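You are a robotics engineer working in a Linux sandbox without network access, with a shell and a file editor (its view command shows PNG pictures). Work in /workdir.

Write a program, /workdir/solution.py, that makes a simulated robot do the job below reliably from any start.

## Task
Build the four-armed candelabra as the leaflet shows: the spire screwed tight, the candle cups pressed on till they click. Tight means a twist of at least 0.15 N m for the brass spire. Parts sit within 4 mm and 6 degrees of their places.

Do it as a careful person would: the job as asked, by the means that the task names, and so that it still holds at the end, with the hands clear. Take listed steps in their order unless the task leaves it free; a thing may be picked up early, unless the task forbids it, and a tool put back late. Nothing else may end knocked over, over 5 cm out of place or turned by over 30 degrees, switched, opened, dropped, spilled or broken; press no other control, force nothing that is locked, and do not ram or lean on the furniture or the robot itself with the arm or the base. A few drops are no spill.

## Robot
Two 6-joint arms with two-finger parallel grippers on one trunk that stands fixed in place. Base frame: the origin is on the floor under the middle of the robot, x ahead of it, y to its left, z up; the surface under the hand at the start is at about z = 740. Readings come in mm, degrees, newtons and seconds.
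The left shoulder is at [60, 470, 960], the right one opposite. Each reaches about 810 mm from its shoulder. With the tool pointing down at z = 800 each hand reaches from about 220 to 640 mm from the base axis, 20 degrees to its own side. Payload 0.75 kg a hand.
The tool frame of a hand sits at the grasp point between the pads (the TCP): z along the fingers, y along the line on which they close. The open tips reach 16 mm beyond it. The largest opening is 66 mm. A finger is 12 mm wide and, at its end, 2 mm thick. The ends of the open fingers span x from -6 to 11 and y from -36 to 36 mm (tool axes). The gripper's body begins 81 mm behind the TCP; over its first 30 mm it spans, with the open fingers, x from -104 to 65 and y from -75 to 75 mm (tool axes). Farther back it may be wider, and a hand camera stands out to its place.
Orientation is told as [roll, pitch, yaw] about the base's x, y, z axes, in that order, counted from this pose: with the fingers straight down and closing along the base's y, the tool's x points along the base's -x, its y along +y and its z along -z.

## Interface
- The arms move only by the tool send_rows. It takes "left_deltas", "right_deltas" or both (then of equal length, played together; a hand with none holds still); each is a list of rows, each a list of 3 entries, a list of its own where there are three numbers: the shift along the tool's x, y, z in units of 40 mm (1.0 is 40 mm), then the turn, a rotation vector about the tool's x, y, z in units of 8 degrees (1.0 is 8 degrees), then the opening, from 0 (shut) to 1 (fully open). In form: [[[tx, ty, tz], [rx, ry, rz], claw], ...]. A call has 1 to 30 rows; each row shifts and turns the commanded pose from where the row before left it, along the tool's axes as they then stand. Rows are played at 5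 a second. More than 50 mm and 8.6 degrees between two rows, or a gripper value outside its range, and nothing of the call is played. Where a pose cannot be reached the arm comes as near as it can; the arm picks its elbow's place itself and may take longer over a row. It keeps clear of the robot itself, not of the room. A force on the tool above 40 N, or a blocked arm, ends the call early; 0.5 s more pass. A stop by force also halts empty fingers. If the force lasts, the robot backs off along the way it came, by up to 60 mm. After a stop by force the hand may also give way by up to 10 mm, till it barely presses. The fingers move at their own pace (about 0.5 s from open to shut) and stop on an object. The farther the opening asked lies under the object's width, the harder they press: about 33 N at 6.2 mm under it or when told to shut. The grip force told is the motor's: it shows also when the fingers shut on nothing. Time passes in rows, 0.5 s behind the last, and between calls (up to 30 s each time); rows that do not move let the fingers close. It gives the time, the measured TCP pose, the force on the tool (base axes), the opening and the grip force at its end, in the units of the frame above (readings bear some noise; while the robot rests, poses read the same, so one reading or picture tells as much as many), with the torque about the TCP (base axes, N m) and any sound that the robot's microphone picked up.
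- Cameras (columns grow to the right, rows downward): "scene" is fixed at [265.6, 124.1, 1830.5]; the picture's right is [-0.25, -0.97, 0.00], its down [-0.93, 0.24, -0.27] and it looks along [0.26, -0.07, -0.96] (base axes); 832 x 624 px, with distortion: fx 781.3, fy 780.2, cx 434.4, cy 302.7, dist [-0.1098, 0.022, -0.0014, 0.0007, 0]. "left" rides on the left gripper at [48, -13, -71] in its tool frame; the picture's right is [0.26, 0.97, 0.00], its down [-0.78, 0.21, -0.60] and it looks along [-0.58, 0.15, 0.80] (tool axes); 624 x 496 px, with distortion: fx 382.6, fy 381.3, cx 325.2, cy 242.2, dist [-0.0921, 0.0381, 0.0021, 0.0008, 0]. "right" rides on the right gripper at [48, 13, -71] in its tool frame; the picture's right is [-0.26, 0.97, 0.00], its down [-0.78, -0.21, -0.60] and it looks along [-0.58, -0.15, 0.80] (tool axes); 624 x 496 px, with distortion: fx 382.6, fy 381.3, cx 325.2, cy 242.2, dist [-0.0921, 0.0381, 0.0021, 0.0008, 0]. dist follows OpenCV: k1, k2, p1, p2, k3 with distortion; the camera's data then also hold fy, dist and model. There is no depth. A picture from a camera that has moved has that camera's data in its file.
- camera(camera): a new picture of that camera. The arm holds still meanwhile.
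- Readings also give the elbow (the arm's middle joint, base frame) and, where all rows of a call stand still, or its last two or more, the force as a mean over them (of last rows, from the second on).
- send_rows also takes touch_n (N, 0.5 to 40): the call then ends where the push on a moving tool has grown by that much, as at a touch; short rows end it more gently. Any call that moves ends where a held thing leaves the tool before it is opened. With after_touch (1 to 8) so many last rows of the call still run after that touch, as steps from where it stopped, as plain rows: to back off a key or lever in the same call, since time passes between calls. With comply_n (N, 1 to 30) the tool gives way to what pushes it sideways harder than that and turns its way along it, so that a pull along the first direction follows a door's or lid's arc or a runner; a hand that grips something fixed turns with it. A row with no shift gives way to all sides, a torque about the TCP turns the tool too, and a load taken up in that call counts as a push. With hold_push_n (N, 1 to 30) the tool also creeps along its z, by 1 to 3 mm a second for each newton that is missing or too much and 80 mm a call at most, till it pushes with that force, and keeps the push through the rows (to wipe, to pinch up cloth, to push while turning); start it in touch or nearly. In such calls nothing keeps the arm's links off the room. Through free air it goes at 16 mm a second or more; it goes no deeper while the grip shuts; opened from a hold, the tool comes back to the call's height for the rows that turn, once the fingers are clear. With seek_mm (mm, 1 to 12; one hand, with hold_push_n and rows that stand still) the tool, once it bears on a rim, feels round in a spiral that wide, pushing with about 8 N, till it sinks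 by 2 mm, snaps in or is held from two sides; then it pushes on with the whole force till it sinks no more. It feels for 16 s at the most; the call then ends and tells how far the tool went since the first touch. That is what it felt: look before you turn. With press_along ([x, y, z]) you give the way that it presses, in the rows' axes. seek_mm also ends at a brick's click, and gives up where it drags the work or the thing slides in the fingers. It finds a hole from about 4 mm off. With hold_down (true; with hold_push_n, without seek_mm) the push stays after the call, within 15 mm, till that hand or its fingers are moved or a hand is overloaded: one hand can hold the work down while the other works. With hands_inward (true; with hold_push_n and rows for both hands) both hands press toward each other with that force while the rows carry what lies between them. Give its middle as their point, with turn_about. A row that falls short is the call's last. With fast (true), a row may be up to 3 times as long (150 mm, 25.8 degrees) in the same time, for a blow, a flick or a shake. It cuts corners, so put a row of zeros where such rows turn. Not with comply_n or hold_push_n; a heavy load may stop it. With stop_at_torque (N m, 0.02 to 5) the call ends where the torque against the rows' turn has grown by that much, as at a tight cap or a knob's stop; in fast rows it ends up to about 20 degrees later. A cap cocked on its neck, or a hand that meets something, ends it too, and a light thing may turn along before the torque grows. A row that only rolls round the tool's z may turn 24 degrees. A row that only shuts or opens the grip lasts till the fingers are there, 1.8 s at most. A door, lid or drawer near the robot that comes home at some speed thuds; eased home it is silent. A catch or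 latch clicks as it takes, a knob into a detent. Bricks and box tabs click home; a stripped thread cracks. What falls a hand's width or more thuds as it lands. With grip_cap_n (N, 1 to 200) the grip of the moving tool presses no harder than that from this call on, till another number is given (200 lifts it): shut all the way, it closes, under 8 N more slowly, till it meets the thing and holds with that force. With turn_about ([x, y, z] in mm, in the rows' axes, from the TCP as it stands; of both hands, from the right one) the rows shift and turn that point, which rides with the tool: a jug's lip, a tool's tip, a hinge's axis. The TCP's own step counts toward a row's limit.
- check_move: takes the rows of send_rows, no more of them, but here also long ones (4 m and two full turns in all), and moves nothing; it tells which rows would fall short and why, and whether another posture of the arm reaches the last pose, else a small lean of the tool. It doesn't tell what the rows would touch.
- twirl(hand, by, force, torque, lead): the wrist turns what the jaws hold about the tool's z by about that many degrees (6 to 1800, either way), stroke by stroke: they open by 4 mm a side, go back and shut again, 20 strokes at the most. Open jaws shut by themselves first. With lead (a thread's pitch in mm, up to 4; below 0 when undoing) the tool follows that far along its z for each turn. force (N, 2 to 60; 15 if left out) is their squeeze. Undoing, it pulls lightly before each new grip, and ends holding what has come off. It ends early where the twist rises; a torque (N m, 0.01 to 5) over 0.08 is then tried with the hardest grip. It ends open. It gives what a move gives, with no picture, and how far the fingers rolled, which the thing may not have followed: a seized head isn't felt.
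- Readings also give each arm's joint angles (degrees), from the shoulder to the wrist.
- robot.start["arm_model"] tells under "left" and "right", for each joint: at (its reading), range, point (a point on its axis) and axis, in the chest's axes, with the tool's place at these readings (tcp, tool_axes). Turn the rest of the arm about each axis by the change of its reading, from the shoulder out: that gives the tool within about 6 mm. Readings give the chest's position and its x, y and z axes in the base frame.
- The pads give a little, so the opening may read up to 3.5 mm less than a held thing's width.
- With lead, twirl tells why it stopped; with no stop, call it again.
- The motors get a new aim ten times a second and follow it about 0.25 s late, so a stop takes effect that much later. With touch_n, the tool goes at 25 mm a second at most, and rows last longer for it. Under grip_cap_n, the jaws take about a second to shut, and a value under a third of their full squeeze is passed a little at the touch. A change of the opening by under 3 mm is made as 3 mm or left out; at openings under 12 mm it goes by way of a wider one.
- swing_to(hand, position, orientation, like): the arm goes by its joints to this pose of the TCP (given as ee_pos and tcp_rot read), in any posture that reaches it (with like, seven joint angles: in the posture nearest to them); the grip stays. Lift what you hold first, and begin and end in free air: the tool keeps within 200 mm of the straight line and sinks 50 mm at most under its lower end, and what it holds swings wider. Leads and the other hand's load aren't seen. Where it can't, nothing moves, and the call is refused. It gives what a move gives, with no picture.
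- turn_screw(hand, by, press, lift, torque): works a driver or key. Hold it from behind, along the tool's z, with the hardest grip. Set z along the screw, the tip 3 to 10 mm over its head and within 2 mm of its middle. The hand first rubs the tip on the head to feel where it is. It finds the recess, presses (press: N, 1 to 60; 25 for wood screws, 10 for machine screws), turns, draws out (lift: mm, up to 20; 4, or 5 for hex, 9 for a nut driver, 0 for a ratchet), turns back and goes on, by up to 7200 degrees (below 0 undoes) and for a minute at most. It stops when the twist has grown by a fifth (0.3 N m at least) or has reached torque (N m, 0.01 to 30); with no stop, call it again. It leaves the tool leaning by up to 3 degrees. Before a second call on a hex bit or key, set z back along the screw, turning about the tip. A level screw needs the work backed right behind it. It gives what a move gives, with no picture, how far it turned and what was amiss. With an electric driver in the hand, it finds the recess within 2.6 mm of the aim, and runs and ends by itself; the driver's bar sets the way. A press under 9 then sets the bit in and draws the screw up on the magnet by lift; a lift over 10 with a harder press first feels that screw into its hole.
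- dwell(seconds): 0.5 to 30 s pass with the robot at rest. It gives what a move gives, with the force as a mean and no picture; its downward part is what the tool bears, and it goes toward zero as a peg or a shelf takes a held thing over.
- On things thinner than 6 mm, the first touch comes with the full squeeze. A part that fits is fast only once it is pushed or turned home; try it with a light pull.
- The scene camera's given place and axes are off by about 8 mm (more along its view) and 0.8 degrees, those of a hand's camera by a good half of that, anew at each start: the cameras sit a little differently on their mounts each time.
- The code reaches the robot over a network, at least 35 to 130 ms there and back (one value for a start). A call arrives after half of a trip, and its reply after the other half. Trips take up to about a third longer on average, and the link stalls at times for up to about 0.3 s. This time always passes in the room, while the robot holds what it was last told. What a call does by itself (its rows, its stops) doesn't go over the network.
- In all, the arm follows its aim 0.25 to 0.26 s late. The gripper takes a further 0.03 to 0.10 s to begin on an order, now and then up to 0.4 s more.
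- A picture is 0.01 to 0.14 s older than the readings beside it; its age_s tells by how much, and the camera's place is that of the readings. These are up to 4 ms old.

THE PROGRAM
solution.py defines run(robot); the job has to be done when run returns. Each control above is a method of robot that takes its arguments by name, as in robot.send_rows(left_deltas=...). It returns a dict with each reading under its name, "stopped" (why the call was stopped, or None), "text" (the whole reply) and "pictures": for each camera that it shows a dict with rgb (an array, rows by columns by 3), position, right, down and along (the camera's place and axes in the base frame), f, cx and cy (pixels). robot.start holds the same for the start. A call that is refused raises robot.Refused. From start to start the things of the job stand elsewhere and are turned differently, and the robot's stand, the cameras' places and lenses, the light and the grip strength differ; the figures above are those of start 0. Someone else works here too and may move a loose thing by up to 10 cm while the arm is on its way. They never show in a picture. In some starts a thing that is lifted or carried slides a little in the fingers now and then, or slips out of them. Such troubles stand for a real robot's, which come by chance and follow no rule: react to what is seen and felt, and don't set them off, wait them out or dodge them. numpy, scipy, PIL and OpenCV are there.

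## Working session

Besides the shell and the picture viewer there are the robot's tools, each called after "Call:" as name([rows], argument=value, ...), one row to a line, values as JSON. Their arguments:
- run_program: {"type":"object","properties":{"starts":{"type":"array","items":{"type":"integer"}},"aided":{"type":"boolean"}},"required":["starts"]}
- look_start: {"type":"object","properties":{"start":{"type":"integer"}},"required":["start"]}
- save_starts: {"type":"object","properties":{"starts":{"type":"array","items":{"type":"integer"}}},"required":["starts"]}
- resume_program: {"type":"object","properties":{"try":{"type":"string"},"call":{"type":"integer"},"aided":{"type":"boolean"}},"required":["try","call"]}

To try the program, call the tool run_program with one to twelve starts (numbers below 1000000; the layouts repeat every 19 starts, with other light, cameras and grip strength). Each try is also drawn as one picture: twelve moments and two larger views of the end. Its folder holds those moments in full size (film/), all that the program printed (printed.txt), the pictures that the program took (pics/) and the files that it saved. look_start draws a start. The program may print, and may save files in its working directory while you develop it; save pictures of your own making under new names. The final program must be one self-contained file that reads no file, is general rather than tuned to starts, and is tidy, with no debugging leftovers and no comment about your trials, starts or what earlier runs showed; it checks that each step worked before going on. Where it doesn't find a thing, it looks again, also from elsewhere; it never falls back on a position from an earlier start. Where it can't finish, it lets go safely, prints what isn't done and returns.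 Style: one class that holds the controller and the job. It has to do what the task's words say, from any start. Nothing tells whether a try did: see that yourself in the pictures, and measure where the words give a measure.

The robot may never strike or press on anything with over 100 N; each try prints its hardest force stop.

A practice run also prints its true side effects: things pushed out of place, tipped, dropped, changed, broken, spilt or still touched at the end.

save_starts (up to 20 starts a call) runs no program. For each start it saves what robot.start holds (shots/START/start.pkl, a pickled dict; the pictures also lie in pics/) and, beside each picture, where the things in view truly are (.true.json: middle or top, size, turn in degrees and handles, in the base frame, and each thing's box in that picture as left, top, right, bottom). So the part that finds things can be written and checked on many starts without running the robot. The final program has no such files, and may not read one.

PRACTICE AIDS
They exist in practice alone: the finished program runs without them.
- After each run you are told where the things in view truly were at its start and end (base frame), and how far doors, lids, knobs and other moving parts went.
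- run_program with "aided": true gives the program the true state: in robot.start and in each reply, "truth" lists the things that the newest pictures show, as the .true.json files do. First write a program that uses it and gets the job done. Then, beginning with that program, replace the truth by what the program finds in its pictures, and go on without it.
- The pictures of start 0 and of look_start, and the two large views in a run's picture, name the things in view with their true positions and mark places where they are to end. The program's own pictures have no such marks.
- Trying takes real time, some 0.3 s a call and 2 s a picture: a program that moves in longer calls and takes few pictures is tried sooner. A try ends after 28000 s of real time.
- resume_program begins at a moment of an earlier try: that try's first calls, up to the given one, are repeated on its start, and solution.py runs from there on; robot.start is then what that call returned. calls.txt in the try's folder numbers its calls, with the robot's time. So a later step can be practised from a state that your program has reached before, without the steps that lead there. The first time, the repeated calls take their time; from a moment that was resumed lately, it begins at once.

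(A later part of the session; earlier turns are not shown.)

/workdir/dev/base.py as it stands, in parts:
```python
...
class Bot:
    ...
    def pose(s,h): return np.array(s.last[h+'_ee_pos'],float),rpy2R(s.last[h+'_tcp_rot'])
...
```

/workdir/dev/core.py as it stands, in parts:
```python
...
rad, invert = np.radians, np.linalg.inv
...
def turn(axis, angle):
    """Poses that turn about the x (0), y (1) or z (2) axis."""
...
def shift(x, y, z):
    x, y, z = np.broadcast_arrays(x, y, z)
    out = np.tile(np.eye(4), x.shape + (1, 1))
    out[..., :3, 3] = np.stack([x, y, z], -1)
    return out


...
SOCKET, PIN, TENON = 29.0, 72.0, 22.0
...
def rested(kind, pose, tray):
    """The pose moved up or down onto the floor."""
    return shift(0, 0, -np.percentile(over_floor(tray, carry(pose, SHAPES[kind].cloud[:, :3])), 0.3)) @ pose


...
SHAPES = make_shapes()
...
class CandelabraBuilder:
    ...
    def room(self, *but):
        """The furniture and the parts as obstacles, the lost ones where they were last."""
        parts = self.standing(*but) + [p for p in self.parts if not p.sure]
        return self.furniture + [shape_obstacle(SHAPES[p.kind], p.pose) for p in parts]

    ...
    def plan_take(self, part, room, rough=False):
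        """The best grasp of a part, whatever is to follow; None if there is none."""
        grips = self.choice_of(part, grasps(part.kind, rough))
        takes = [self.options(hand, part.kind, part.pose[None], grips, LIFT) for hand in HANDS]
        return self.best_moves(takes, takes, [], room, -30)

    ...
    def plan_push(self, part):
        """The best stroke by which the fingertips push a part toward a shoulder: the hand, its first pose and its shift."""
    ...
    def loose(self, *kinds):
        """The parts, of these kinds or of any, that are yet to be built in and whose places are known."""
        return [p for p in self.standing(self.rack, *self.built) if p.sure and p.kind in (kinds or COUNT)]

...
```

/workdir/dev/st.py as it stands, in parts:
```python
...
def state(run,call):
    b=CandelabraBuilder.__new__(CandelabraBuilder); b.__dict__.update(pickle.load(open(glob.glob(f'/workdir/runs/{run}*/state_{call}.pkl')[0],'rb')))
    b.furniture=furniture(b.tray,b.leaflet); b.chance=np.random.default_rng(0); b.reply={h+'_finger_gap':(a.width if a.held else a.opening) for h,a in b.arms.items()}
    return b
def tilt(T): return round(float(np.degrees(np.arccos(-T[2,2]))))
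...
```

View /workdir/view/f.png

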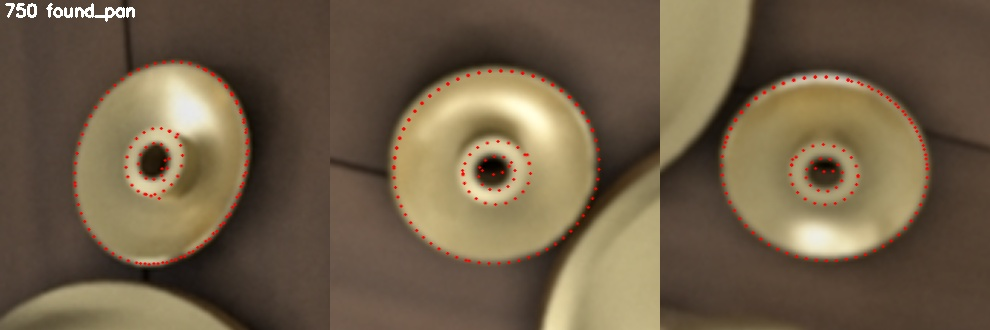

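```bash
cd /workdir && cat src/a_kin.py; cat src/m_ctl.py
```

```text
"""Builds the four-armed candelabra with two soft arms and three cameras.

The robot first calibrates its joints and cameras from its own pictures. It then finds the
parts by fitting their outlines to the pictures, and assembles them in the leaflet's order.
Lengths are in mm, angles in radians; a pose is a 4 x 4 matrix in the base frame.
"""
from contextlib import suppress
from copy import copy
from functools import cache, partial
from itertools import product
from types import SimpleNamespace

import cv2
import numpy as np
from scipy import ndimage, sparse
from scipy.interpolate import CubicSpline
from scipy.spatial import ConvexHull, cKDTree
from scipy.spatial.transform import Rotation

rad, invert = np.radians, np.linalg.inv
HANDS = ("left", "right")
SIDE = {"left": -1, "right": 1}
OTHER = {"left": "right", "right": "left"}
UP = np.array([0.0, 0.0, 1.0])
TABLE = 740.0
OPEN = 66.0

# ---------------------------------------------------------------- poses


def unit(v):
    v = np.asarray(v, float)
    return v / np.maximum(np.linalg.norm(v, axis=-1, keepdims=True), 1e-12)


def norm(v):
    return np.linalg.norm(v, axis=-1)


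def turn(axis, angle):
    """Poses that turn about the x (0), y (1) or z (2) axis."""
    angle = np.asarray(angle, float)
    out = np.tile(np.eye(4), angle.shape + (1, 1))
    i, j = (axis + 1) % 3, (axis + 2) % 3
    out[..., i, i] = out[..., j, j] = np.cos(angle)
    out[..., j, i] = np.sin(angle)
    out[..., i, j] = -np.sin(angle)
    return out


def shift(x, y, z):
    x, y, z = np.broadcast_arrays(x, y, z)
    out = np.tile(np.eye(4), x.shape + (1, 1))
    out[..., :3, 3] = np.stack([x, y, z], -1)
    return out


def pose_of(rotation, place):
    out = shift(*place)
    out[:3, :3] = rotation
    return out


def facing(z, x, place):
    """The pose with this z axis whose x axis is nearest to x."""
    z = unit(z)
    x = unit(x - z * np.dot(x, z))
    return pose_of(np.column_stack([x, np.cross(z, x), z]), place)


def carry(pose, points):
    return points @ np.swapaxes(pose[..., :3, :3], -1, -2) + pose[..., None, :3, 3]


def nudged(pose, step):
    """The pose shifted by step[:3] and turned about its origin by step[3:], in base axes."""
    return pose_of(Rotation.from_rotvec(step[3:]).as_matrix() @ pose[:3, :3], pose[:3, 3] + step[:3])


def step_between(start, end):
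    spin = Rotation.from_matrix(end[:3, :3] @ start[:3, :3].T).as_rotvec()
    return np.r_[end[:3, 3] - start[:3, 3], spin]


# ---------------------------------------------------------------- the arms

UPPER_ARM, ELBOW_CRANK, FOREARM, HAND_LENGTH = 305.9, rad(11.23), 300.0, 199.75
JOINT_MIN = rad([-170, -100, 16, -171, 8, -171])
JOINT_MAX = rad([170, 69.9, 174, 171, 122, 171])
FINGERS_DOWN = np.diag([-1.0, 1.0, -1.0])


def shoulder(hand):
    return np.array([60.0, -470.0 * SIDE[hand], 960.0])


def links(hand, q):
    """Poses of the elbow, the wrist and the tool for joint angles q (..., 6)."""
    q, s = np.asarray(q, float), SIDE[hand]
    crank = shift(UPPER_ARM * np.sin(ELBOW_CRANK), 0, UPPER_ARM * np.cos(ELBOW_CRANK))
    elbow = shift(*shoulder(hand)) @ turn(2, s * q[..., 0]) @ turn(1, q[..., 1]) @ crank
    elbow = elbow @ turn(1, q[..., 2] - np.pi / 2)
    wrist = elbow @ shift(FOREARM, 0, 0) @ turn(0, s * q[..., 3])
    tool = wrist @ turn(1, q[..., 4]) @ turn(0, s * q[..., 5]) @ shift(HAND_LENGTH, 0, 0)
    return elbow, wrist, tool @ turn(1, np.pi / 2)


def forward(hand, q):
    return links(hand, q)[2]


def inverse(hand, tool):
    """Joint angles for tool poses, with the wrist bent forward; NaN beyond the arm's length."""
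    s = SIDE[hand]
    w = tool[..., :3, 3] - HAND_LENGTH * tool[..., :3, 2] - shoulder(hand)
    bearing, r, d = np.arctan2(w[..., 1], w[..., 0]), norm(w[..., :2]), norm(w)
    with np.errstate(invalid="ignore"):
        at_shoulder = np.arccos((UPPER_ARM**2 + d**2 - FOREARM**2) / (2 * UPPER_ARM * d))
        at_elbow = np.arccos((UPPER_ARM**2 + FOREARM**2 - d**2) / (2 * UPPER_ARM * FOREARM))
    q2 = np.arctan2(r, w[..., 2]) - at_shoulder - ELBOW_CRANK
    q3 = np.pi - at_elbow + ELBOW_CRANK
    m = turn(1, np.pi / 2 - q2 - q3) @ turn(2, -bearing) @ tool @ turn(1, -np.pi / 2)
    q4, q6 = np.arctan2(m[..., 1, 0], -m[..., 2, 0]), np.arctan2(m[..., 0, 1], m[..., 0, 2])
    q5 = np.arccos(np.clip(m[..., 0, 0], -1, 1))
    return np.stack([s * bearing, q2, q3, s * q4, q5, s * q6], -1)


def jacobian(hand, q):
    """How the tool's place and turn follow each joint (6 x 6)."""
    tool, moved = forward(hand, q), forward(hand, q + 1e-5 * np.eye(6))
    return np.column_stack([step_between(tool, m) for m in moved]) / 1e-5


def gravity_torque(hand, q, load=0.0):
    """Rough torque on each joint, in N m, of the arm's own weight and of so many kg at the tool."""
    def energy(angles):
        elbow, wrist, tool = links(hand, angles)
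        gripper = tool[..., 2, 3] - 110 * tool[..., 2, 2] - 8 * tool[..., 2, 0]
        return 9.81e-3 * (0.83 * elbow[..., 2, 3] + 0.48 * wrist[..., 2, 3] + 0.7 * gripper + load * tool[..., 2, 3])
    q = np.asarray(q, float)[..., None, :]
    return (energy(q) - energy(q + 1e-4 * np.eye(6))) / 1e-4


def read_pose(reply, hand):
    spin = Rotation.from_euler("xyz", reply[hand + "_tcp_rot"], degrees=True).as_matrix()
    return pose_of(spin @ FINGERS_DOWN, reply[hand + "_ee_pos"])


def read_joints(reply, hand):
    """Motor angles, refined beyond their rounding by the finer reading of the tool's place."""
    q = rad(np.delete(reply[hand + "_joint angles"], 2))
    weight = 1 / np.r_[[0.07] * 3, rad([0.04] * 9)]
    lever = np.vstack([jacobian(hand, q), np.eye(6)])
    miss = np.r_[step_between(forward(hand, q), read_pose(reply, hand)), np.zeros(6)]
    return q + np.linalg.lstsq(lever * weight[:, None], miss * weight, rcond=None)[0]


# ---------------------------------------------------------------- the controller and the job

PARK = rad([0, -20, 100, 0, 80, 0])
SURVEY = rad([[21, -6, 103, 10, 92, 12], [-16, -18, 131, 78, 62, 68], [-8, 9, 90, 64, 40, 105],
              [10, 42, 39, 42, 84, 101], [43, 23, 74, 23, 40, 59], [35, 43, 29, -21, 81, -92],
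              [44, 32, 49, -44, 104, -92], [76, 18, 84, -64, 77, -117], [65, 0, 114, -74, 86, -46]])
# Per arm: joint offsets, wrist backlash, then the camera's shift and turn on its mount.
ARM_SPREAD = np.r_[rad([2, 1.5, 1.5, 3, 2, 2, 0.15, 0.15]), [5.0] * 3, rad([0.4] * 3)]
SCENE_SPREAD = np.r_[[12.0] * 3, rad([1.0] * 3)]
# A joint rests off its command by sag (per N m of load) and, against its motion, by friction.
SAG = rad([0, 0.17, 0.15, 0.5, 0.7, 0.5])
COMPLIANCE = rad([0.72, 0.3, 0.28, 1.0, 1.2, 3.0])
FRICTION, LOAD_FRICTION = rad([0.26, 0.10, 0.13, 0.08, 0.08, 0.15]), rad([0, 0.096, 0.096, 0, 0, 0])
# How far a held part may be from where it is thought to be, along and about the tool's axes.
GRIP_SPREAD = np.array([2, 0.5, 2, 0.04, 0.12, 0.04])
# How much is in doubt about where things are, and how many steps may pass without a part being built in.
NOTHING, SOMETHING, EVERYTHING, PATIENCE = 0, 1, 2, 30


class CandelabraBuilder:
    """Controls the two arms and builds the candelabra.

    A step that does not work out raises RuntimeError; build then goes on from the state in which it has left things."""

    def __init__(self, robot):
        self.robot, self.reply = robot, robot.start
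        self.arms = {}
        for hand in HANDS:
            q = read_joints(self.reply, hand)
            mount = invert(read_pose(self.reply, hand)) @ told_camera_pose(robot.start["pictures"][hand])
            self.arms[hand] = SimpleNamespace(
                q=q, command=q - SAG * gravity_torque(hand, q), mount=mount, errors=np.zeros(len(ARM_SPREAD)),
                lag=np.zeros((2, 6)), usual_lag=np.zeros((2, 6)), rows=np.inf, opening=OPEN, held=None, grip=None, load=0.0)
        self.scene_errors = np.zeros(6)
        self.casts, self.sample_views = dict.fromkeys(HANDS + ("scene",), (0.0, 0.0)), {}
        self.tray = self.leaflet = self.rack = self.site = self.pending = None
        self.furniture, self.parts, self.built = [], [], []
        self.doubt, self.patience, self.faults = NOTHING, PATIENCE, []
        self.chance = np.random.default_rng(0)

    # ------------------------------------------------------------ readings

    def call(self, control, **arguments):
        self.reply = getattr(self.robot, control)(**arguments)
        self.listen(self.reply)
        for hand, arm in self.arms.items():
            arm.q = read_joints(self.reply, hand)
        return self.reply

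    def listen(self, reply):
        """A click tells that the cup in the hand has gone home."""
        for arm in self.arms.values():
            if arm.held and arm.held.kind == "cup" and any(sound in str(reply.get("heard")) for sound in ("snap", "click")):
                arm.held.fast = True
        return reply

    def joint_error(self, hand, q, errors=None):
        """By how much the links lie off the motors' angles q."""
        errors = self.arms[hand].errors if errors is None else errors
        play = np.tanh(gravity_torque(hand, q) / 0.05) * np.r_[0, 0, 0, errors[6:8], 0]
        return errors[:6] + play

    def joints(self, hand):
        return self.arms[hand].q + self.joint_error(hand, self.arms[hand].q)

    def tool(self, hand):
        return forward(hand, self.joints(hand))

    def mount(self, hand, errors=None):
        arm = self.arms[hand]
        return nudged(arm.mount, (arm.errors if errors is None else errors)[8:])

    def gap(self, hand):
        return self.reply[hand + "_finger_gap"]

    def snap(self, camera):
        """A new picture with its calibrated camera."""
        picture = self.listen(self.robot.camera(camera=camera))["pictures"][camera]
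        lens = np.array([[picture["f"], 0, picture["cx"]], [0, picture["fy"], picture["cy"]], [0, 0, 1.0]])
        told = told_camera_pose(picture)
        if camera in HANDS:
            arm = self.arms[camera]
            crept = inverse(camera, told @ invert(arm.mount))
            arm.q = crept if np.abs(crept - arm.q).max() < rad(2) else arm.q
        view = SimpleNamespace(camera=camera, rgb=picture["rgb"], lens=lens, dist=np.array(picture["dist"], float), told=told,
                               motors={h: self.arms[h].q for h in HANDS}, gaps={h: self.gap(h) for h in HANDS}, maps=[])
        self.sample_views[camera] = view
        return self.locate(view)

    def locate(self, view):
        view.joints = {h: q + self.joint_error(h, q) for h, q in view.motors.items()}
        view.tools = {h: forward(h, q) for h, q in view.joints.items()}
        view.pose = (nudged(view.told, self.scene_errors) if view.camera == "scene"
                     else view.tools[view.camera] @ self.mount(view.camera))
        view.cast = self.casts[view.camera]
        view.blocks = [b for h in HANDS for b in arm_blocks(h, view.joints[h], view.gaps[h])[:2 if h == view.camera else 8]]
        return view

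    # ------------------------------------------------------------ motion

    def rest_error(self, hand, q, rising):
        """Where joints come to rest, from their command, after rising or falling to q."""
        torque, lag = gravity_torque(hand, q, self.arms[hand].load), self.arms[hand].lag
        friction = FRICTION + LOAD_FRICTION * np.abs(torque)
        return SAG * torque + np.where(rising, lag[1] - friction, lag[0] + friction)

    def rows_to(self, hand, commands):
        """Rows that take the commanded pose through these joint commands."""
        arm, rows = self.arms[hand], []
        for goal in commands:
            start, whole = arm.command, step_between(forward(hand, arm.command), forward(hand, goal))
            pieces = int(max(norm(whole[:3]) / 46, norm(whole[3:]) / rad(8.2))) + 1
            poses = forward(hand, np.linspace(start, goal, pieces + 1))
            for a, b in zip(poses, poses[1:]):
                step = step_between(np.eye(4), invert(a) @ b)
                rows.append([(step[:3] / 40).tolist(), (step[3:] / rad(8)).tolist(), arm.opening / OPEN])
            arm.command = goal
        return rows

    def play(self, hand, rows, **options):
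        """Plays rows; tells why, if they end early. The command is then taken anew from where the arm stands."""
        arm = self.arms[hand]
        arm.rows += len(rows)
        for first in range(0, len(rows), 30):
            reply = self.call("send_rows", **{hand + "_deltas": rows[first:first + 30]}, **options)
            stopped = reply["stopped"] or "out of reach" in reply["text"] and "a row fell short"
            if stopped:
                arm.command = arm.q - SAG * gravity_torque(hand, arm.q, arm.load)
                arm.rows = self.arms[OTHER[hand]].rows = np.inf
                return stopped
        return None

    def anchor(self, hand):
        """Makes the robot's commanded pose the one reckoned here again, after a stop or after many rows."""
        arm = self.arms[hand]
        if arm.rows > 80 and not arm.held and np.minimum(arm.command - JOINT_MIN, JOINT_MAX - arm.command).min() > rad(8):
            tool = forward(hand, arm.command)
            angles = Rotation.from_matrix(tool[:3, :3] @ FINGERS_DOWN).as_euler("xyz", degrees=True)
            with suppress(self.robot.Refused):
                reply = self.call("swing_to", hand=hand, position=tool[:3, 3].tolist(), orientation=angles.tolist(),
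                                  like=np.insert(np.degrees(arm.command), 2, 0).tolist())
                arm.rows = np.inf if reply["stopped"] else 0

    def follow(self, hand, path, free=True, opening=None):
        """Takes the links through these joint angles, each joint led by its friction, and the fingers then to the opening."""
        arm = self.arms[hand]
        path = np.atleast_2d(path)
        path = path - self.joint_error(hand, path)
        at, error, commands = arm.q, arm.q - arm.command, []
        driven, rising = np.zeros(6, bool), np.zeros(6, bool)
        far = np.abs(path - arm.q).max(0) > rad(6)
        arm.lag = np.where(far, arm.usual_lag, arm.lag)
        for q in path:
            moves = np.abs(q - at) > rad([0.015, 0.015, 0.02, 0.05, 0.04, 0.12])
            rising, driven = np.where(moves, q > at, rising), driven | moves
            error, at = np.where(driven, self.rest_error(hand, q, rising), error), np.where(moves, q, at)
            commands.append(at - error)
        rows = self.rows_to(hand, commands)
        arm.opening = opening or arm.opening
        stopped = self.play(hand, rows + self.rows_to(hand, commands[-1:] * 2))
        if free and not stopped:
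            surprise = np.where(driven, np.clip(arm.q - at, -rad(0.8), rad(0.8)), 0)
            side = (rising.astype(int), np.arange(6))
            arm.lag[side] += 0.5 * surprise
            arm.usual_lag[side] += 0.3 * far * (arm.lag[side] - arm.usual_lag[side])
        return stopped

    def glide(self, hand, goal, pace=12.0, free=True, sway=0.0):
        """Moves the tool along a straight line by pace mm a row; with sway, in a level spiral that wide round the line."""
        start = self.tool(hand)
        step = step_between(start, goal)
        count = int(max(norm(step[:3]) / pace, norm(step[3:]) / rad(5))) + 1
        shares = np.linspace(0, 1, count + 1)[1:]
        reach, angle = sway * np.sin(np.pi * shares**1.3), rad(40) * np.arange(count) + self.chance.uniform(0, 2 * np.pi)
        path = inverse(hand, shift(reach * np.cos(angle), reach * np.sin(angle), 0) @ [nudged(start, step * s) for s in shares])
        if not np.isfinite(path).all() or np.abs(np.diff(path, axis=0, prepend=[self.joints(hand)])).max() > 0.6:
            raise RuntimeError("a straight move is out of reach")
        return self.follow(hand, path, free)

    def relax(self, hand):
        """Takes the strain off the joints, so that the arm neither creeps nor springs away."""
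        arm = self.arms[hand]
        neutral = (self.rest_error(hand, arm.q, True) + self.rest_error(hand, arm.q, False)) / 2
        self.play(hand, self.rows_to(hand, [arm.q - neutral]))

    def push(self, hand, tool, force):
        """Sets the command so far beyond this pose of the tool that the fingertips press there with this force (N, base axes)."""
        q = inverse(hand, tool)
        q -= self.joint_error(hand, q)
        torque = jacobian(hand, q)[:3].T @ force / 1000
        rising, falling = self.rest_error(hand, q, True), self.rest_error(hand, q, False)
        command = q - (rising + falling + (rising - falling) * np.tanh(torque / 0.3)) / 2 + COMPLIANCE * torque
        return self.play(hand, self.rows_to(hand, [*np.linspace(self.arms[hand].command, command, 4)[1:], command, command]))

    def roll(self, hand, angle, pace=23.0, **options):
        """Rolls the tool round its z till the last joint has this angle, by pace degrees a row."""
        arm = self.arms[hand]
        change = np.degrees(angle - SIDE[hand] * arm.command[5])
        count = int(abs(change) / pace) + 1
        arm.command = np.r_[arm.command[:5], SIDE[hand] * angle]
        rows = [[[0, 0, 0], [0, 0, by / 8], arm.opening / OPEN] for by in [change / count] * count + [0, 0]]
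        return self.play(hand, rows, **options)

    def settle(self, hand, goal, within=1.0, tries=3):
        """Corrects the tool till it is that near to the goal; returns how near it came."""
        for attempt in range(tries + 1):
            step = step_between(self.tool(hand), goal)
            miss = max(norm(step[:3]), 40 * norm(step[3:]))
            if miss < within or attempt == tries or self.glide(hand, goal):
                return miss

    def sweep(self, hand, corners):
        """Goes by the joints through these postures, easing in and out. An empty hand opens at the end."""
        self.anchor(hand)
        route = np.vstack([self.joints(hand), corners])
        fine = np.concatenate([np.linspace(a, b, 40, endpoint=False) for a, b in zip(route, route[1:])] + [route[-1:]])
        poses = forward(hand, fine)
        steps = np.array([step_between(a, b) for a, b in zip(poses, poses[1:])])
        cost = np.max([norm(steps[:, :3]) / 42, norm(steps[:, 3:]) / rad(7.8),
                       np.abs(np.diff(fine, axis=0)).max(1) / rad(9)], 0)
        along = np.r_[0, np.cumsum(cost + 1e-9)]
        ease = min(0.45, along[-1] / 3)
        marks = np.r_[np.linspace(ease, along[-1] - ease, int(along[-1] - 2 * ease) + 2), along[-1]]
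        path = np.column_stack([np.interp(marks, along, fine[:, j]) for j in range(6)])
        return self.follow(hand, path, opening=None if self.arms[hand].held else OPEN)

    # ------------------------------------------------------------ calibration

    def calibrate(self, views):
        """Finds the joints' offsets and the cameras' true places from marks that the views share. Returns the marks."""
        size = len(ARM_SPREAD)
        share = {"left": slice(0, size), "right": slice(size, 2 * size), "scene": slice(2 * size, None)}

        def camera_at(view, errors):
            if view.camera == "scene":
                return nudged(view.told, errors)
            hand, q = view.camera, view.motors[view.camera]
            return forward(hand, q + self.joint_error(hand, q, errors)) @ self.mount(hand, errors)

        found, marks = adjust_bundle(views, lambda errors: np.array([camera_at(v, errors[share[v.camera]]) for v in views]),
                                     np.r_[ARM_SPREAD, ARM_SPREAD, SCENE_SPREAD])
        for hand in HANDS:
            self.arms[hand].errors = found[share[hand]]
        self.scene_errors = found[share["scene"]]
        self.casts = {camera: colour_cast([v for v in views if v.camera == camera]) for camera in share}
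        for view in views:
            self.locate(view)
        return marks
```

```bash
cd /workdir && cat src/c_shape.py; cat src/b_cam.py | sed -n 1,60p; grep -n "GRIPPER\b" src/*.py | head
```

```text
# ---------------------------------------------------------------- shapes of the parts

GRAIN = 0.9


def lattice(*axes):
    return np.stack(np.meshgrid(*axes, indexing="ij"), -1).reshape(-1, len(axes))


def skin(rings, square=False, grain=GRAIN):
    """Surface points and normals of rings: centre (3), axis (3), radius, radial and axial normal."""
    count = 4 * (1.7 * rings[:, 6] / grain + 1).astype(int)
    angle = np.concatenate([2 * np.pi * (np.arange(n) + 0.5) / n for n in count])[:, None]
    rings = np.repeat(rings, count, 0)
    spoke = out = np.cos(angle) * np.cross([0, 1, 0], rings[:, 3:6]) + np.sin(angle) * [0, 1, 0]
    if square:
        spoke = spoke / np.abs(spoke).max(1, keepdims=True)
        out = np.trunc(spoke)
    return rings[:, :3] + rings[:, 6:7] * spoke, rings[:, 7:8] * out + rings[:, 8:9] * rings[:, 3:6]


def turned(profile, at=(0, 0, 0), square=False):
    """A round or square solid from its outline (radius, height, radius, ...), from the bottom up."""
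    def rings_of(places, normals):
        return np.c_[np.outer(places[:, 1], UP) + at, np.tile(UP, (len(places), 1)), places[:, 0], normals]

    profile = np.reshape(profile, (-1, 2)).astype(float)
    sides = np.diff(profile, axis=0)
    outward = unit(sides) @ [[0, -1], [1, 0]]
    count = (norm(sides) / GRAIN).astype(int) + 1
    places = np.concatenate([np.linspace(a, a + d, 2 * n + 1)[1::2] for a, d, n in zip(profile, sides, count)])
    rings = rings_of(places, np.repeat(outward, count, 0))
    convex = np.sum(sides[1:] * outward[:-1], 1) < 0
    corners, before = skin(rings_of(profile[1:-1], outward[:-1])[convex], square)
    creases = [np.c_[corners, before, skin(rings_of(profile[1:-1], outward[1:])[convex], square)[1]]]
    walls = rings[rings[:, 7] > 0.2]
    for x, y in [(1, 1), (1, -1), (-1, 1), (-1, -1)] * square:
        faces = [np.outer(walls[:, 7], way) + np.outer(walls[:, 8], UP) for way in ([x, 0, 0], [0, y, 0])]
        creases.append(np.hstack([walls[:, :3] + np.outer(walls[:, 6], [x, y, 0])] + faces))
    return SimpleNamespace(skin=np.hstack(skin(rings, square)), creases=np.vstack(creases),
                           rings=walls[:0] if square else walls)


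def tube(path, radius):
    """A bent rod through these (x, z) points."""
    path = np.insert(np.reshape(path, (-1, 2)), 1, 0, axis=1).astype(float)
    along = np.r_[0, np.cumsum(norm(np.diff(path, axis=0)))]
    curve, marks = CubicSpline(along, path), np.arange(0, along[-1], GRAIN)
    rings = np.c_[curve(marks), unit(curve(marks, 1)), np.tile([radius, 1, 0], (len(marks), 1))]
    return SimpleNamespace(skin=np.hstack(skin(rings)), creases=np.zeros((0, 9)), rings=rings)


def bar(low, high, grain=GRAIN):
    """A box between two corners."""
    points = lattice(*[np.linspace(a, b, int((b - a) / grain) + 2) for a, b in zip(low, high)])
    out = (points == high).astype(float) - (points == low)
    faces = np.abs(out).sum(1)
    edges = out[faces == 2]
    first = edges * (np.abs(edges).cumsum(1) == 1)
    return SimpleNamespace(skin=np.c_[points, unit(out)][faces > 0], rings=np.zeros((0, 9)),
                           creases=np.c_[points[faces == 2], first, edges - first])


def moved(piece, pose):
    def move(table):
        turned_columns = [table[:, i:i + 3] @ pose[:3, :3].T for i in range(3, min(table.shape[1], 9), 3)]
        return np.hstack([carry(pose, table[:, :3])] + turned_columns)
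    return SimpleNamespace(skin=move(piece.skin), creases=move(piece.creases),
                           rings=np.c_[move(piece.rings[:, :6]), piece.rings[:, 6:]])


def cropped(piece, centre, radius):
    return SimpleNamespace(**{key: table[norm(table[:, :3] - centre) < radius] for key, table in vars(piece).items()})


def thinned(points, spacing):
    return points[np.sort(np.unique(np.floor(points[:, :3] / spacing) @ [1e8, 1e4, 1], return_index=True)[1])]


def solid(pieces, folds=1, rod=False):
    """Joins pieces. It looks the same after so many turns about z (0: round), and may have the steel rod on z.

    The core lies just under the skin and tells what the solid hides."""
    shape = SimpleNamespace(**{key: np.vstack([getattr(p, key) for p in pieces]) for key in ("skin", "creases", "rings")},
                            folds=folds, rod=rod)
    shape.core = thinned(shape.skin[:, :3] - 1.3 * shape.skin[:, 3:], 0.9).astype(np.float32)
    shape.cloud, shape.screen = thinned(shape.skin, 2.5), thinned(shape.core, 2.0)
    shape.inner = (shape.cloud[:, :3] - 2 * shape.cloud[:, 3:])[::len(shape.cloud) // 120 + 1]
    low, high = shape.cloud[:, :3].min(0), shape.cloud[:, :3].max(0)
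    shape.middle = (low + high) / 2
    shape.reach = norm(shape.cloud[:, :3] - shape.middle).max()
    return shape




# ---------------------------------------------------------------- cameras and calibration


def project(view, points):
    """Pixels and depths of points in the base frame."""
    local = (points - view.pose[:3, 3]) @ view.pose[:3, :3]
    depth = local[..., 2]
    x, y = (np.clip(local[..., i] / np.maximum(depth, 1.0), -1.5, 1.5) for i in (0, 1))
    k1, k2, p1, p2, k3 = view.dist
    r2 = x * x + y * y
    gain = 1 + r2 * (k1 + r2 * (k2 + r2 * k3))
    u = x * gain + 2 * p1 * x * y + p2 * (r2 + 2 * x * x)
    v = y * gain + 2 * p2 * x * y + p1 * (r2 + 2 * y * y)
    return np.stack([u * view.lens[0, 0] + view.lens[0, 2], v * view.lens[1, 1] + view.lens[1, 2]], -1), depth


def undistort(view, pixels):
    pixels = np.asarray(pixels, float).reshape(-1, 1, 2)
    return cv2.undistortPointsIter(pixels, view.lens, view.dist, None, None, (3, 30, 1e-9))[:, 0]


def told_camera_pose(picture):
    return facing(np.array(picture["along"]), np.array(picture["right"]), picture["position"])


def keypoints(view):
    grey = cv2.cvtColor(view.rgb, cv2.COLOR_RGB2GRAY)
    marks, codes = cv2.SIFT_create(1500, contrastThreshold=0.012).detectAndCompute(grey, None)
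    pixels = np.array([m.pt for m in marks]) - 0.25
    return pixels, undistort(view, pixels), np.sqrt(codes / codes.sum(1, keepdims=True))


def feature_tracks(views):
    """Marks seen in several views: view index, track index and ideal image point of each sighting."""
    marks = [keypoints(v) for v in views]
    first = np.cumsum([0] + [len(m[0]) for m in marks])
    pairs = []
    for i, (pixels_a, rays_a, codes_a) in enumerate(marks):
        for j, (pixels_b, rays_b, codes_b) in enumerate(marks[:i]):
            likeness = codes_a @ codes_b.T
            a, b = np.arange(len(codes_a)), likeness.argmax(1)
            mutual, best = likeness.argmax(0)[b] == a, likeness[a, b]
            likeness[a, b] = 0
            keep = mutual & (1 - best < 0.6 * (1 - likeness.max(1))) & (norm(pixels_a - pixels_b[b]) > 3)
            a, b = a[keep], b[keep]
            if len(a) < 16:
                continue
            _, fits = cv2.findEssentialMat(rays_a[a], rays_b[b], np.eye(3), cv2.RANSAC, 0.999, 0.002)
            if fits is not None and fits.sum() >= 14:
                pairs.append(np.c_[a + first[i], b + first[j]][fits[:, 0] > 0])
    pairs = np.concatenate(pairs)
    graph = sparse.coo_matrix((np.ones(len(pairs)), pairs.T), (first[-1],) * 2)
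    track = sparse.csgraph.connected_components(graph, directed=False)[1]
    view = np.repeat(np.arange(len(views)), np.diff(first))
    sightings = np.bincount(track)
    distinct = np.bincount(np.unique(np.c_[track, view], axis=0)[:, 0])
    keep = ((sightings >= 2) & (sightings == distinct))[track]
    rays = np.concatenate([m[1] for m in marks])
src/d_fit.py:22:GRIPPER = (block([-73, -30, 30, -78, 78], [-105, -30, 30, -78, 78]),
src/d_fit.py:31:    return [(f, tool @ shift(0, side * gap / 2, 0)) for f, side in zip(FINGERS, (1, -1))] + [(b, tool) for b in GRIPPER]
src/f_room.py:69:    body = thinned(np.vstack([surface(b) for b in GRIPPER]), spacing)
```

```bash
cd /workdir && cat src/d_fit.py; grep -h "slipped out" runs/03[5-9]*/log.txt | sed 's/^\[[0-9]*\] //' | sort | uniq -c | sort -rn
```

```text
# ---------------------------------------------------------------- the robot's own shape


def block(*slices):
    """A convex block through rectangles (z, x from, x to, y from, y to)."""
    corners = np.array([[x, y, s[0]] for s in slices for x in s[1:3] for y in s[3:5]], float)
    hull = ConvexHull(corners)
    return SimpleNamespace(planes=np.unique(hull.equations.round(6), axis=0).astype(np.float32), corners=corners,
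                           faces=corners[hull.simplices])


def surface(shape):
    """Points all over a block."""
    a, b = (w.ravel() for w in np.meshgrid(*[np.linspace(0, 1, 120)] * 2))
    return np.vstack([shape.corners, *(np.c_[a, b, 1 - a - b][a + b <= 1] @ shape.faces)])


FINGER_SLICES = np.array([[15.5, -1.5, 8, 0, 2.2], [-35, -22, 22, 3.5, 25], [-52, -29, 30, 5, 28], [-75, -23, 23, 5, 31]])
FINGERS = block(*FINGER_SLICES), block(*FINGER_SLICES * [1, 1, 1, -1, -1])
GRIPPER = (block([-73, -30, 30, -78, 78], [-105, -30, 30, -78, 78]),
           block([-84, -40, 30, -30, 30], [-228, -32, 32, -32, 32]),
           block([-95, -122, -40, -30, 30], [-143, -122, -40, -30, 30]),
           block([-68, 42, 60, -24, 24], [-82, 28, 67, -26, 26], [-96, 28, 60, -24, 24]))
FOREARM_BLOCK = block([-35, -FOREARM, 20, -36, 36], [45, -FOREARM, 20, -36, 36])
UPPER_BLOCK = block([-45, -UPPER_ARM, 35, -48, 48], [45, -UPPER_ARM, 35, -48, 48])


def hand_blocks(tool, gap):
    return [(f, tool @ shift(0, side * gap / 2, 0)) for f, side in zip(FINGERS, (1, -1))] + [(b, tool) for b in GRIPPER]


def arm_blocks(hand, q, gap):
    """The blocks of one arm, each with its pose."""
    elbow, wrist, tool = links(hand, q)
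    upper = elbow @ turn(1, ELBOW_CRANK - np.asarray(q)[..., 2])
    return hand_blocks(tool, gap) + [(FOREARM_BLOCK, wrist), (UPPER_BLOCK, upper)]


def behind_blocks(eye, points, blocks, margin):
    """Which points these blocks hide from the eye."""
    hidden = np.zeros(len(points), bool)
    for shape, pose in blocks:
        normals = shape.planes[:, :3] @ pose[:3, :3].T
        height = normals @ (eye - pose[:3, 3]) + shape.planes[:, 3] - margin
        slope = (points - eye) @ normals.T + 1e-9
        enter = np.where(slope < 0, -height / slope, 0).max(1)
        hidden |= (enter < np.where(slope > 0, -height / slope, 1).min(1)) & (enter > 0) & (enter < 1)
    return hidden


def behind_points(eye, points, cover, cell):
    """Which points a cloud that is dense on cells of this size hides from the eye."""
    way = points.mean(0) - eye
    frame = facing(way, np.array([0.31, 0.52, 0.79]), eye)[:3, :3].astype(np.float32)
    a, b = (points - eye) @ frame, (cover - eye.astype(np.float32)) @ frame
    cells_a, cells_b = (np.floor(p[:, :2] * (norm(way) / cell / np.maximum(p[:, 2:], 20))).astype(int) for p in (a, b))
    low, size = cells_a.min(0) - 1, np.ptp(cells_a, axis=0) + 3
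    nearest = np.full(size[0] * size[1], np.inf, np.float32)
    np.minimum.at(nearest, np.clip(cells_b - low, 0, size - 1) @ [size[1], 1], b[:, 2])
    return nearest[(cells_a - low) @ [size[1], 1]] < a[:, 2] - 1.5 * cell


def in_sight(view, points, cover=None, margin=1.0):
    """Which points lie in the picture, hidden neither by the robot nor by the covering cloud."""
    pixels, depth = project(view, points)
    seen = (depth > 30) & np.all((pixels > 4) & (pixels < np.array(view.rgb.shape[1::-1]) - 5), 1)
    if seen.any():
        seen[seen] = ~behind_blocks(view.pose[:3, 3], points[seen], view.blocks, margin)
    if seen.any() and cover is not None and len(cover):
        seen[seen] = ~behind_points(view.pose[:3, 3], points[seen], cover, 3.0)
    return seen


# ---------------------------------------------------------------- fitting outlines


def outline(shape, eye, budget):
    """Edge points seen from the eye (in the shape's frame), the way across each, and which bound the brass."""
    centre, axis, (radius, radial, axial) = shape.rings[:, :3], shape.rings[:, 3:6], shape.rings[:, 6:].T
    height = np.sum((eye - centre) * axis, 1)
    toward = eye - centre - height[:, None] * axis
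    cosine = (radial * radius - axial * height) / (radial * norm(toward) + 1e-9)
    sine, valid = np.sqrt(1 - np.clip(cosine, -1, 1) ** 2), np.abs(cosine) < 1
    points, across = [], []
    for side in (1, -1):
        spoke = cosine[:, None] * unit(toward) + side * sine[:, None] * np.cross(axis, unit(toward))
        points.append((centre + radius[:, None] * spoke)[valid])
        across.append((radial[:, None] * spoke + axial[:, None] * axis)[valid])
    place, first, second = shape.creases[:, :3], shape.creases[:, 3:6], shape.creases[:, 6:]
    front_a, front_b = (np.einsum("ij,ij->i", eye - place, n) > 0 for n in (first, second))
    outer = front_a ^ front_b
    keep = outer | (front_a & (np.einsum("ij,ij->i", first, second) < 0.5))
    way = unit(np.cross(np.cross(first[keep], second[keep]), eye - place[keep]))
    across.append(way * np.sign(np.sum(way * (first + second)[keep], 1, keepdims=True)))
    points, across = np.vstack(points + [place[keep]]), np.vstack(across)
    outer = np.r_[np.ones(2 * valid.sum(), bool), outer[keep]] & ~(shape.rod & (norm(points[:, :2]) < 5.2) & (points[:, 2] < 187))
    pick = np.flatnonzero(~behind_points(eye, points, shape.core, 1.1))
    pick = pick[::len(pick) // budget + 1]
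    return points[pick], across[pick], outer[pick]


def sample(view, pixels):
    """The colour maps at these places between the pixels."""
    values = cv2.remap(colour_maps(view), pixels.astype(np.float32), None, cv2.INTER_LINEAR, borderMode=cv2.BORDER_REPLICATE)
    return values / np.float32(MAP_SCALE)


def find_edges(view, shape, pose, span, cover, budget):
    """Searches the picture across the shape's edges, up to span mm to each side."""
    eye = view.pose[:3, 3]
    points, across, outer = outline(shape, carry(invert(pose), eye[None])[0], budget)
    points, across = carry(pose, points), across @ pose[:3, :3].T
    seen = in_sight(view, points, cover)
    if seen.sum() < 6:
        return None
    points, across, outer = points[seen], across[seen], outer[seen]
    pixels = project(view, points)[0]
    step = project(view, points + 0.1 * across)[0] - pixels
    pixel = 0.1 / norm(step)
    count = int(np.clip(span / pixel.mean(), 2, 30)) + 2
    offsets = np.arange(-count, count + 1.0)
    lines = sample(view, pixels[:, None] + offsets[:, None] * unit(step)[:, None])
    change = lines[:, 2:] - lines[:, :-2]
    strength = norm(change[..., :3])
    left, top, right = strength[:, :-2], strength[:, 1:-1], strength[:, 2:]
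    place = offsets[2:-2] + np.clip(0.5 * (left - right) / (left + right - 2 * top - 1e-6), -0.5, 0.5)
    merit = (top >= left) * (top > right) * top**2 / (top**2 + (0.25 * lines[:, 2:-2, 0] + 2) ** 2)
    brass_inside = np.abs(lines[:, :-4, 3]) - np.abs(lines[:, 4:, 3])
    merit *= np.where(outer[:, None], np.clip(0.6 + brass_inside, 0.15, 1), 0.6)
    return SimpleNamespace(points=points, across=across, pixel=pixel, place=place * pixel[:, None], merit=merit)


def belief(shape, pose, spread, pivot=None):
    """A shape's likely pose, and how far it may be off (mm, radians) along and about the pivot's axes."""
    pivot = pose @ shift(*shape.middle) if pivot is None else pivot
    return SimpleNamespace(shape=shape, pose=pose, pivot=pivot, on_pivot=invert(pivot) @ pose, motion=np.eye(4),
                           spread=np.repeat(spread, 6 // len(spread)), support=0.0, count=0, views=[])


def fit(beliefs, views, spans, cover, slacks=None, budget=220):
    """Refines the poses till the shapes' edges lie on the pictures' edges.

    Each camera may be out of place by its slack. Each belief gets its support, the share of its
    edge points that found an edge, and the views as their cameras were placed. Returns the first."""
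    views, first_view = [copy(v) for v in views], 6 * len(beliefs)
    prior = 1 / np.concatenate([b.spread for b in beliefs] + [np.repeat(slacks or [0.2] * len(views), 3)]) ** 2
    offsets = np.zeros((len(views), 3))
    for span in spans:
        found = []
        for i, b in enumerate(beliefs):
            screen = np.vstack([cover] + [carry(o.pose, o.shape.screen) for o in beliefs if o is not b]).astype(np.float32)
            for j, view in enumerate(views):
                edges = find_edges(view, b.shape, b.pose, span, screen, budget)
                if edges:
                    across, arm = edges.across @ b.pivot[:3, :3], carry(invert(b.pivot), edges.points) - b.motion[:3, 3]
                    edges.lever, edges.owner = np.zeros((len(arm), len(prior))), np.full(len(arm), i)
                    edges.lever[:, 6 * i:6 * i + 6] = np.c_[across, np.cross(arm, across)]
                    edges.lever[:, first_view + 3 * j:first_view + 3 * j + 3] = -edges.across
                    found.append(edges)
        if not found:
            break
        width = max(e.place.shape[1] for e in found)
        place, merit = (np.vstack([np.pad(getattr(e, key), ((0, 0), (0, width - e.place.shape[1]))) for e in found])
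                        for key in ("place", "merit"))
        pixel, lever, owner = (np.concatenate([getattr(e, key) for e in found]) for key in ("pixel", "lever", "owner"))
        strayed = np.concatenate([step_between(np.eye(4), b.motion) for b in beliefs] + [offsets.ravel()])
        rows, step, noise = np.arange(len(pixel)), np.zeros(len(prior)), np.hypot(0.6 * pixel, 0.2)
        for leeway in span * np.array([0.6, 0.4, 0.3, 0.2, 0.12, 0.06, 0]):
            miss = place - (lever @ step)[:, None]
            chance = merit / (1 + (miss / np.hypot(noise, leeway)[:, None]) ** 2 / 2) ** 2
            best = chance.argmax(1)
            weight = chance[rows, best] / (8 * noise**2)
            stiffness = lever.T @ (lever * weight[:, None]) + np.diag(prior)
            step = np.linalg.solve(stiffness, lever.T @ (weight * place[rows, best]) - prior * strayed)
        for i, b in enumerate(beliefs):
            b.motion, b.count = nudged(b.motion, step[6 * i:6 * i + 6]), np.sum(owner == i)
            b.pose, b.support = b.pivot @ b.motion @ b.on_pivot, chance[owner == i].max(1).sum() / max(b.count, 1)
        for view, offset, more in zip(views, offsets, step[first_view:].reshape(-1, 3)):
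            offset += more
            view.pose = shift(*more) @ view.pose
    for b in beliefs:
        b.views = views
    return beliefs[0]


CONTRASTS, MAP_SCALE = np.array([[0.2, 0.2, 0.2], [0, 2, -2], [2, -2, 0]]), 60


def colour_ratios(rgb):
    """Logarithmic brightness, warmth (red over green) and yellowness (green over blue)."""
    red, green, blue = np.moveaxis(np.log(cv2.GaussianBlur(rgb.astype(np.float32), (0, 0), 0.7) + 6), 2, 0)
    return (red + green + blue) / 3, red - green, green - blue


def colour_cast(views):
    """A camera's cast, from how the wooden table looks to it."""
    _, warm, yellow = colour_ratios(np.vstack([v.rgb[::3, ::3] for v in views]))
    wood = (np.abs(warm - 0.22) < 0.1) & (np.abs(yellow - 0.2) < 0.1)
    return float(np.median(warm[wood])) - 0.21, float(np.median(yellow[wood])) - 0.2


def colour_maps(view):
    """Per pixel, scaled: three colour measures for edges, and how much it looks like brass (1) or copper (-1)."""
    if not view.maps:
        bright, warm, yellow = colour_ratios(view.rgb)
        warm, yellow = warm - view.cast[0], yellow - view.cast[1]
        border = np.interp(warm, [-0.5, -0.25, -0.08, -0.02, 0.03, 0.12, 0.2, 0.3, 0.45],
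                           [0.4, 0.35, 0.28, 0.12, 0.12, 0.28, 0.37, 0.44, 0.7])
        brass = np.clip(0.5 + (yellow - border) / 0.07, 0, 1) * np.clip((bright - 3.2) * 2, 0, 1)
        brass = np.maximum(brass, 0.5 * (view.rgb.min(2) > 235))
        copper = np.clip((warm - 0.2 - 0.35 * np.maximum(yellow, 0.2)) / 0.06, 0, 1) * np.clip((bright - 3.2) * 2, 0, 1)
        disc = cv2.getStructuringElement(cv2.MORPH_ELLIPSE, (11, 11))
        brass = np.where(bright > 4.9, cv2.morphologyEx(brass, cv2.MORPH_CLOSE, disc), brass)
        contrast = cv2.transform(cv2.GaussianBlur(view.rgb.astype(np.float32), (0, 0), 0.7), CONTRASTS)
        view.maps.append(np.rint(MAP_SCALE * np.dstack([contrast, brass - copper])).astype(np.int16))
    return view.maps[0]
      2 TROUBLE the spire has slipped out | advance deliver set_down set_down travel go moved
      2 TROUBLE the arm has slipped out | advance fetch lift moved lose
      1 TROUBLE the stem has slipped out | advance fetch lift moved
      1 TROUBLE the stem has slipped out | advance deliver install put_on travel go moved
      1 TROUBLE the spire has slipped out | advance fetch lift moved lose
      1 TROUBLE the spire has slipped out | advance deliver install put_on travel go moved
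      1 TROUBLE the pan has slipped out | advance fetch lift moved
      1 TROUBLE the pan has slipped out | advance deliver install put_on enter enter moved
      1 TROUBLE the pan has slipped out | advance deliver install put_on drive_home slide_on slide_on moved lose
      1 TROUBLE the pan has slipped out | advance deliver install put_on drive_home slide_on slide_on moved
      1 TROUBLE the knop has slipped out | advance deliver install put_on travel go moved
      1 TROUBLE the cup has slipped out | advance deliver set_down set_down travel go moved
      1 TROUBLE the arm has slipped out | advance fetch lift moved
      1 TROUBLE the arm has slipped out | advance fetch free_up rake_nearer shove shove moved lose
      1 TROUBLE the arm has slipped out | advance deliver set_down set_down put_on travel go moved lose
```

```bash
cd /workdir/dev && cat > z2.py <<'EOF'
from st import *
import sys,time
b=state('039_start109',865)
p=b.loose('pan')[0]; c=b.built[0].pose[:3,3]
print('arms',[round(np.degrees(np.arctan2(*(a.pose@shift(PIN,0,0))[1::-1,3]-c[1::-1]))) for a in b.built if a.kind=='arm'],'pans',[round(np.degrees(np.arctan2(*a.pose[1::-1,3]-c[1::-1]))) for a in b.built if a.kind=='pan'])
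kind=sys.argv[1]; lean=float(sys.argv[2]); p.kind=kind
for r in (88,100,115,130):
    s=''
    for a in range(-180,180,15):
        P=c+r*np.array([np.cos(rad(a)),np.sin(rad(a)),0])
        p.pose=rested(kind,shift(*P)@turn(2,rad(a+90))@turn(1,rad(lean))@shift(*-SHAPES[kind].middle),b.tray)
        t=time.time()
        s+=' '+('G' if b.plan_take(p,b.room(p),False) else 'g' if b.plan_take(p,b.room(p),True) else '.')
    print(r,s,flush=True)
EOF
(time python z2.py pan 0) 2>&1 | head -8 & (python z2.py cup 78 > /tmp/c.txt; python z2.py cup 0 >> /tmp/c.txt); wait; cat /tmp/c.txt
```

```text
arms [-95, -5, 175, 85] pans [85, -5, 176]
88  . . . . . . g g g g G G . G G G . . . . . . . .
100  . . . . . . g g g G G G G g G G . . . . . . . .
115  . . . . G G G G g G G G G G G G g g g g g . . .
130  . . . . G G G G G G G G G G G G G G G G G . . .

real	6m36.398s
user	6m29.865s
Still running in the background as job /tmp/bash_jobs.1000/5703348d004b (pid 14389).
```

```bash
cd /workdir/dev && cat /tmp/c.txt; kill -- -$(cat /tmp/bash_jobs.1000/5703348d004b/pid); cat > z3.py <<'EOF'
from st import *
import sys,time
b=state('039_start109',750)
p=min(b.loose('pan'),key=lambda p:p.pose[2,3]); c=b.built[0].pose[:3,3]
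print(p.pose[:3,3])
for rough in (False,True):
    t=time.time(); m=b.plan_take(p,b.room(p),rough); print(rough,m and (m.hand,tilt(p.pose@m.grasp),m.grasp[:3,3],m.score,(p.pose@m.grasp)[:3,2]),time.time()-t)
t=time.time(); print(b.plan_push(p),time.time()-t)
EOF
python z3.py
```

```text
arms [-95, -5, 175, 85] pans [85, -5, 176]
88  . . . . g g g G g G g g G g G g g g g g . . . .
100  . . . g g G G G G G G G G G G G g g g g g . . .
[349.   90.2 736.5]
False None 1.7288784980773926
True ('left', 49, array([-7.9, -4.6, 20.3]), np.float64(-1.856376054984089), array([-0.7, -0.4, -0.7])) 3.5036535263061523
None 59.87005686759949
```

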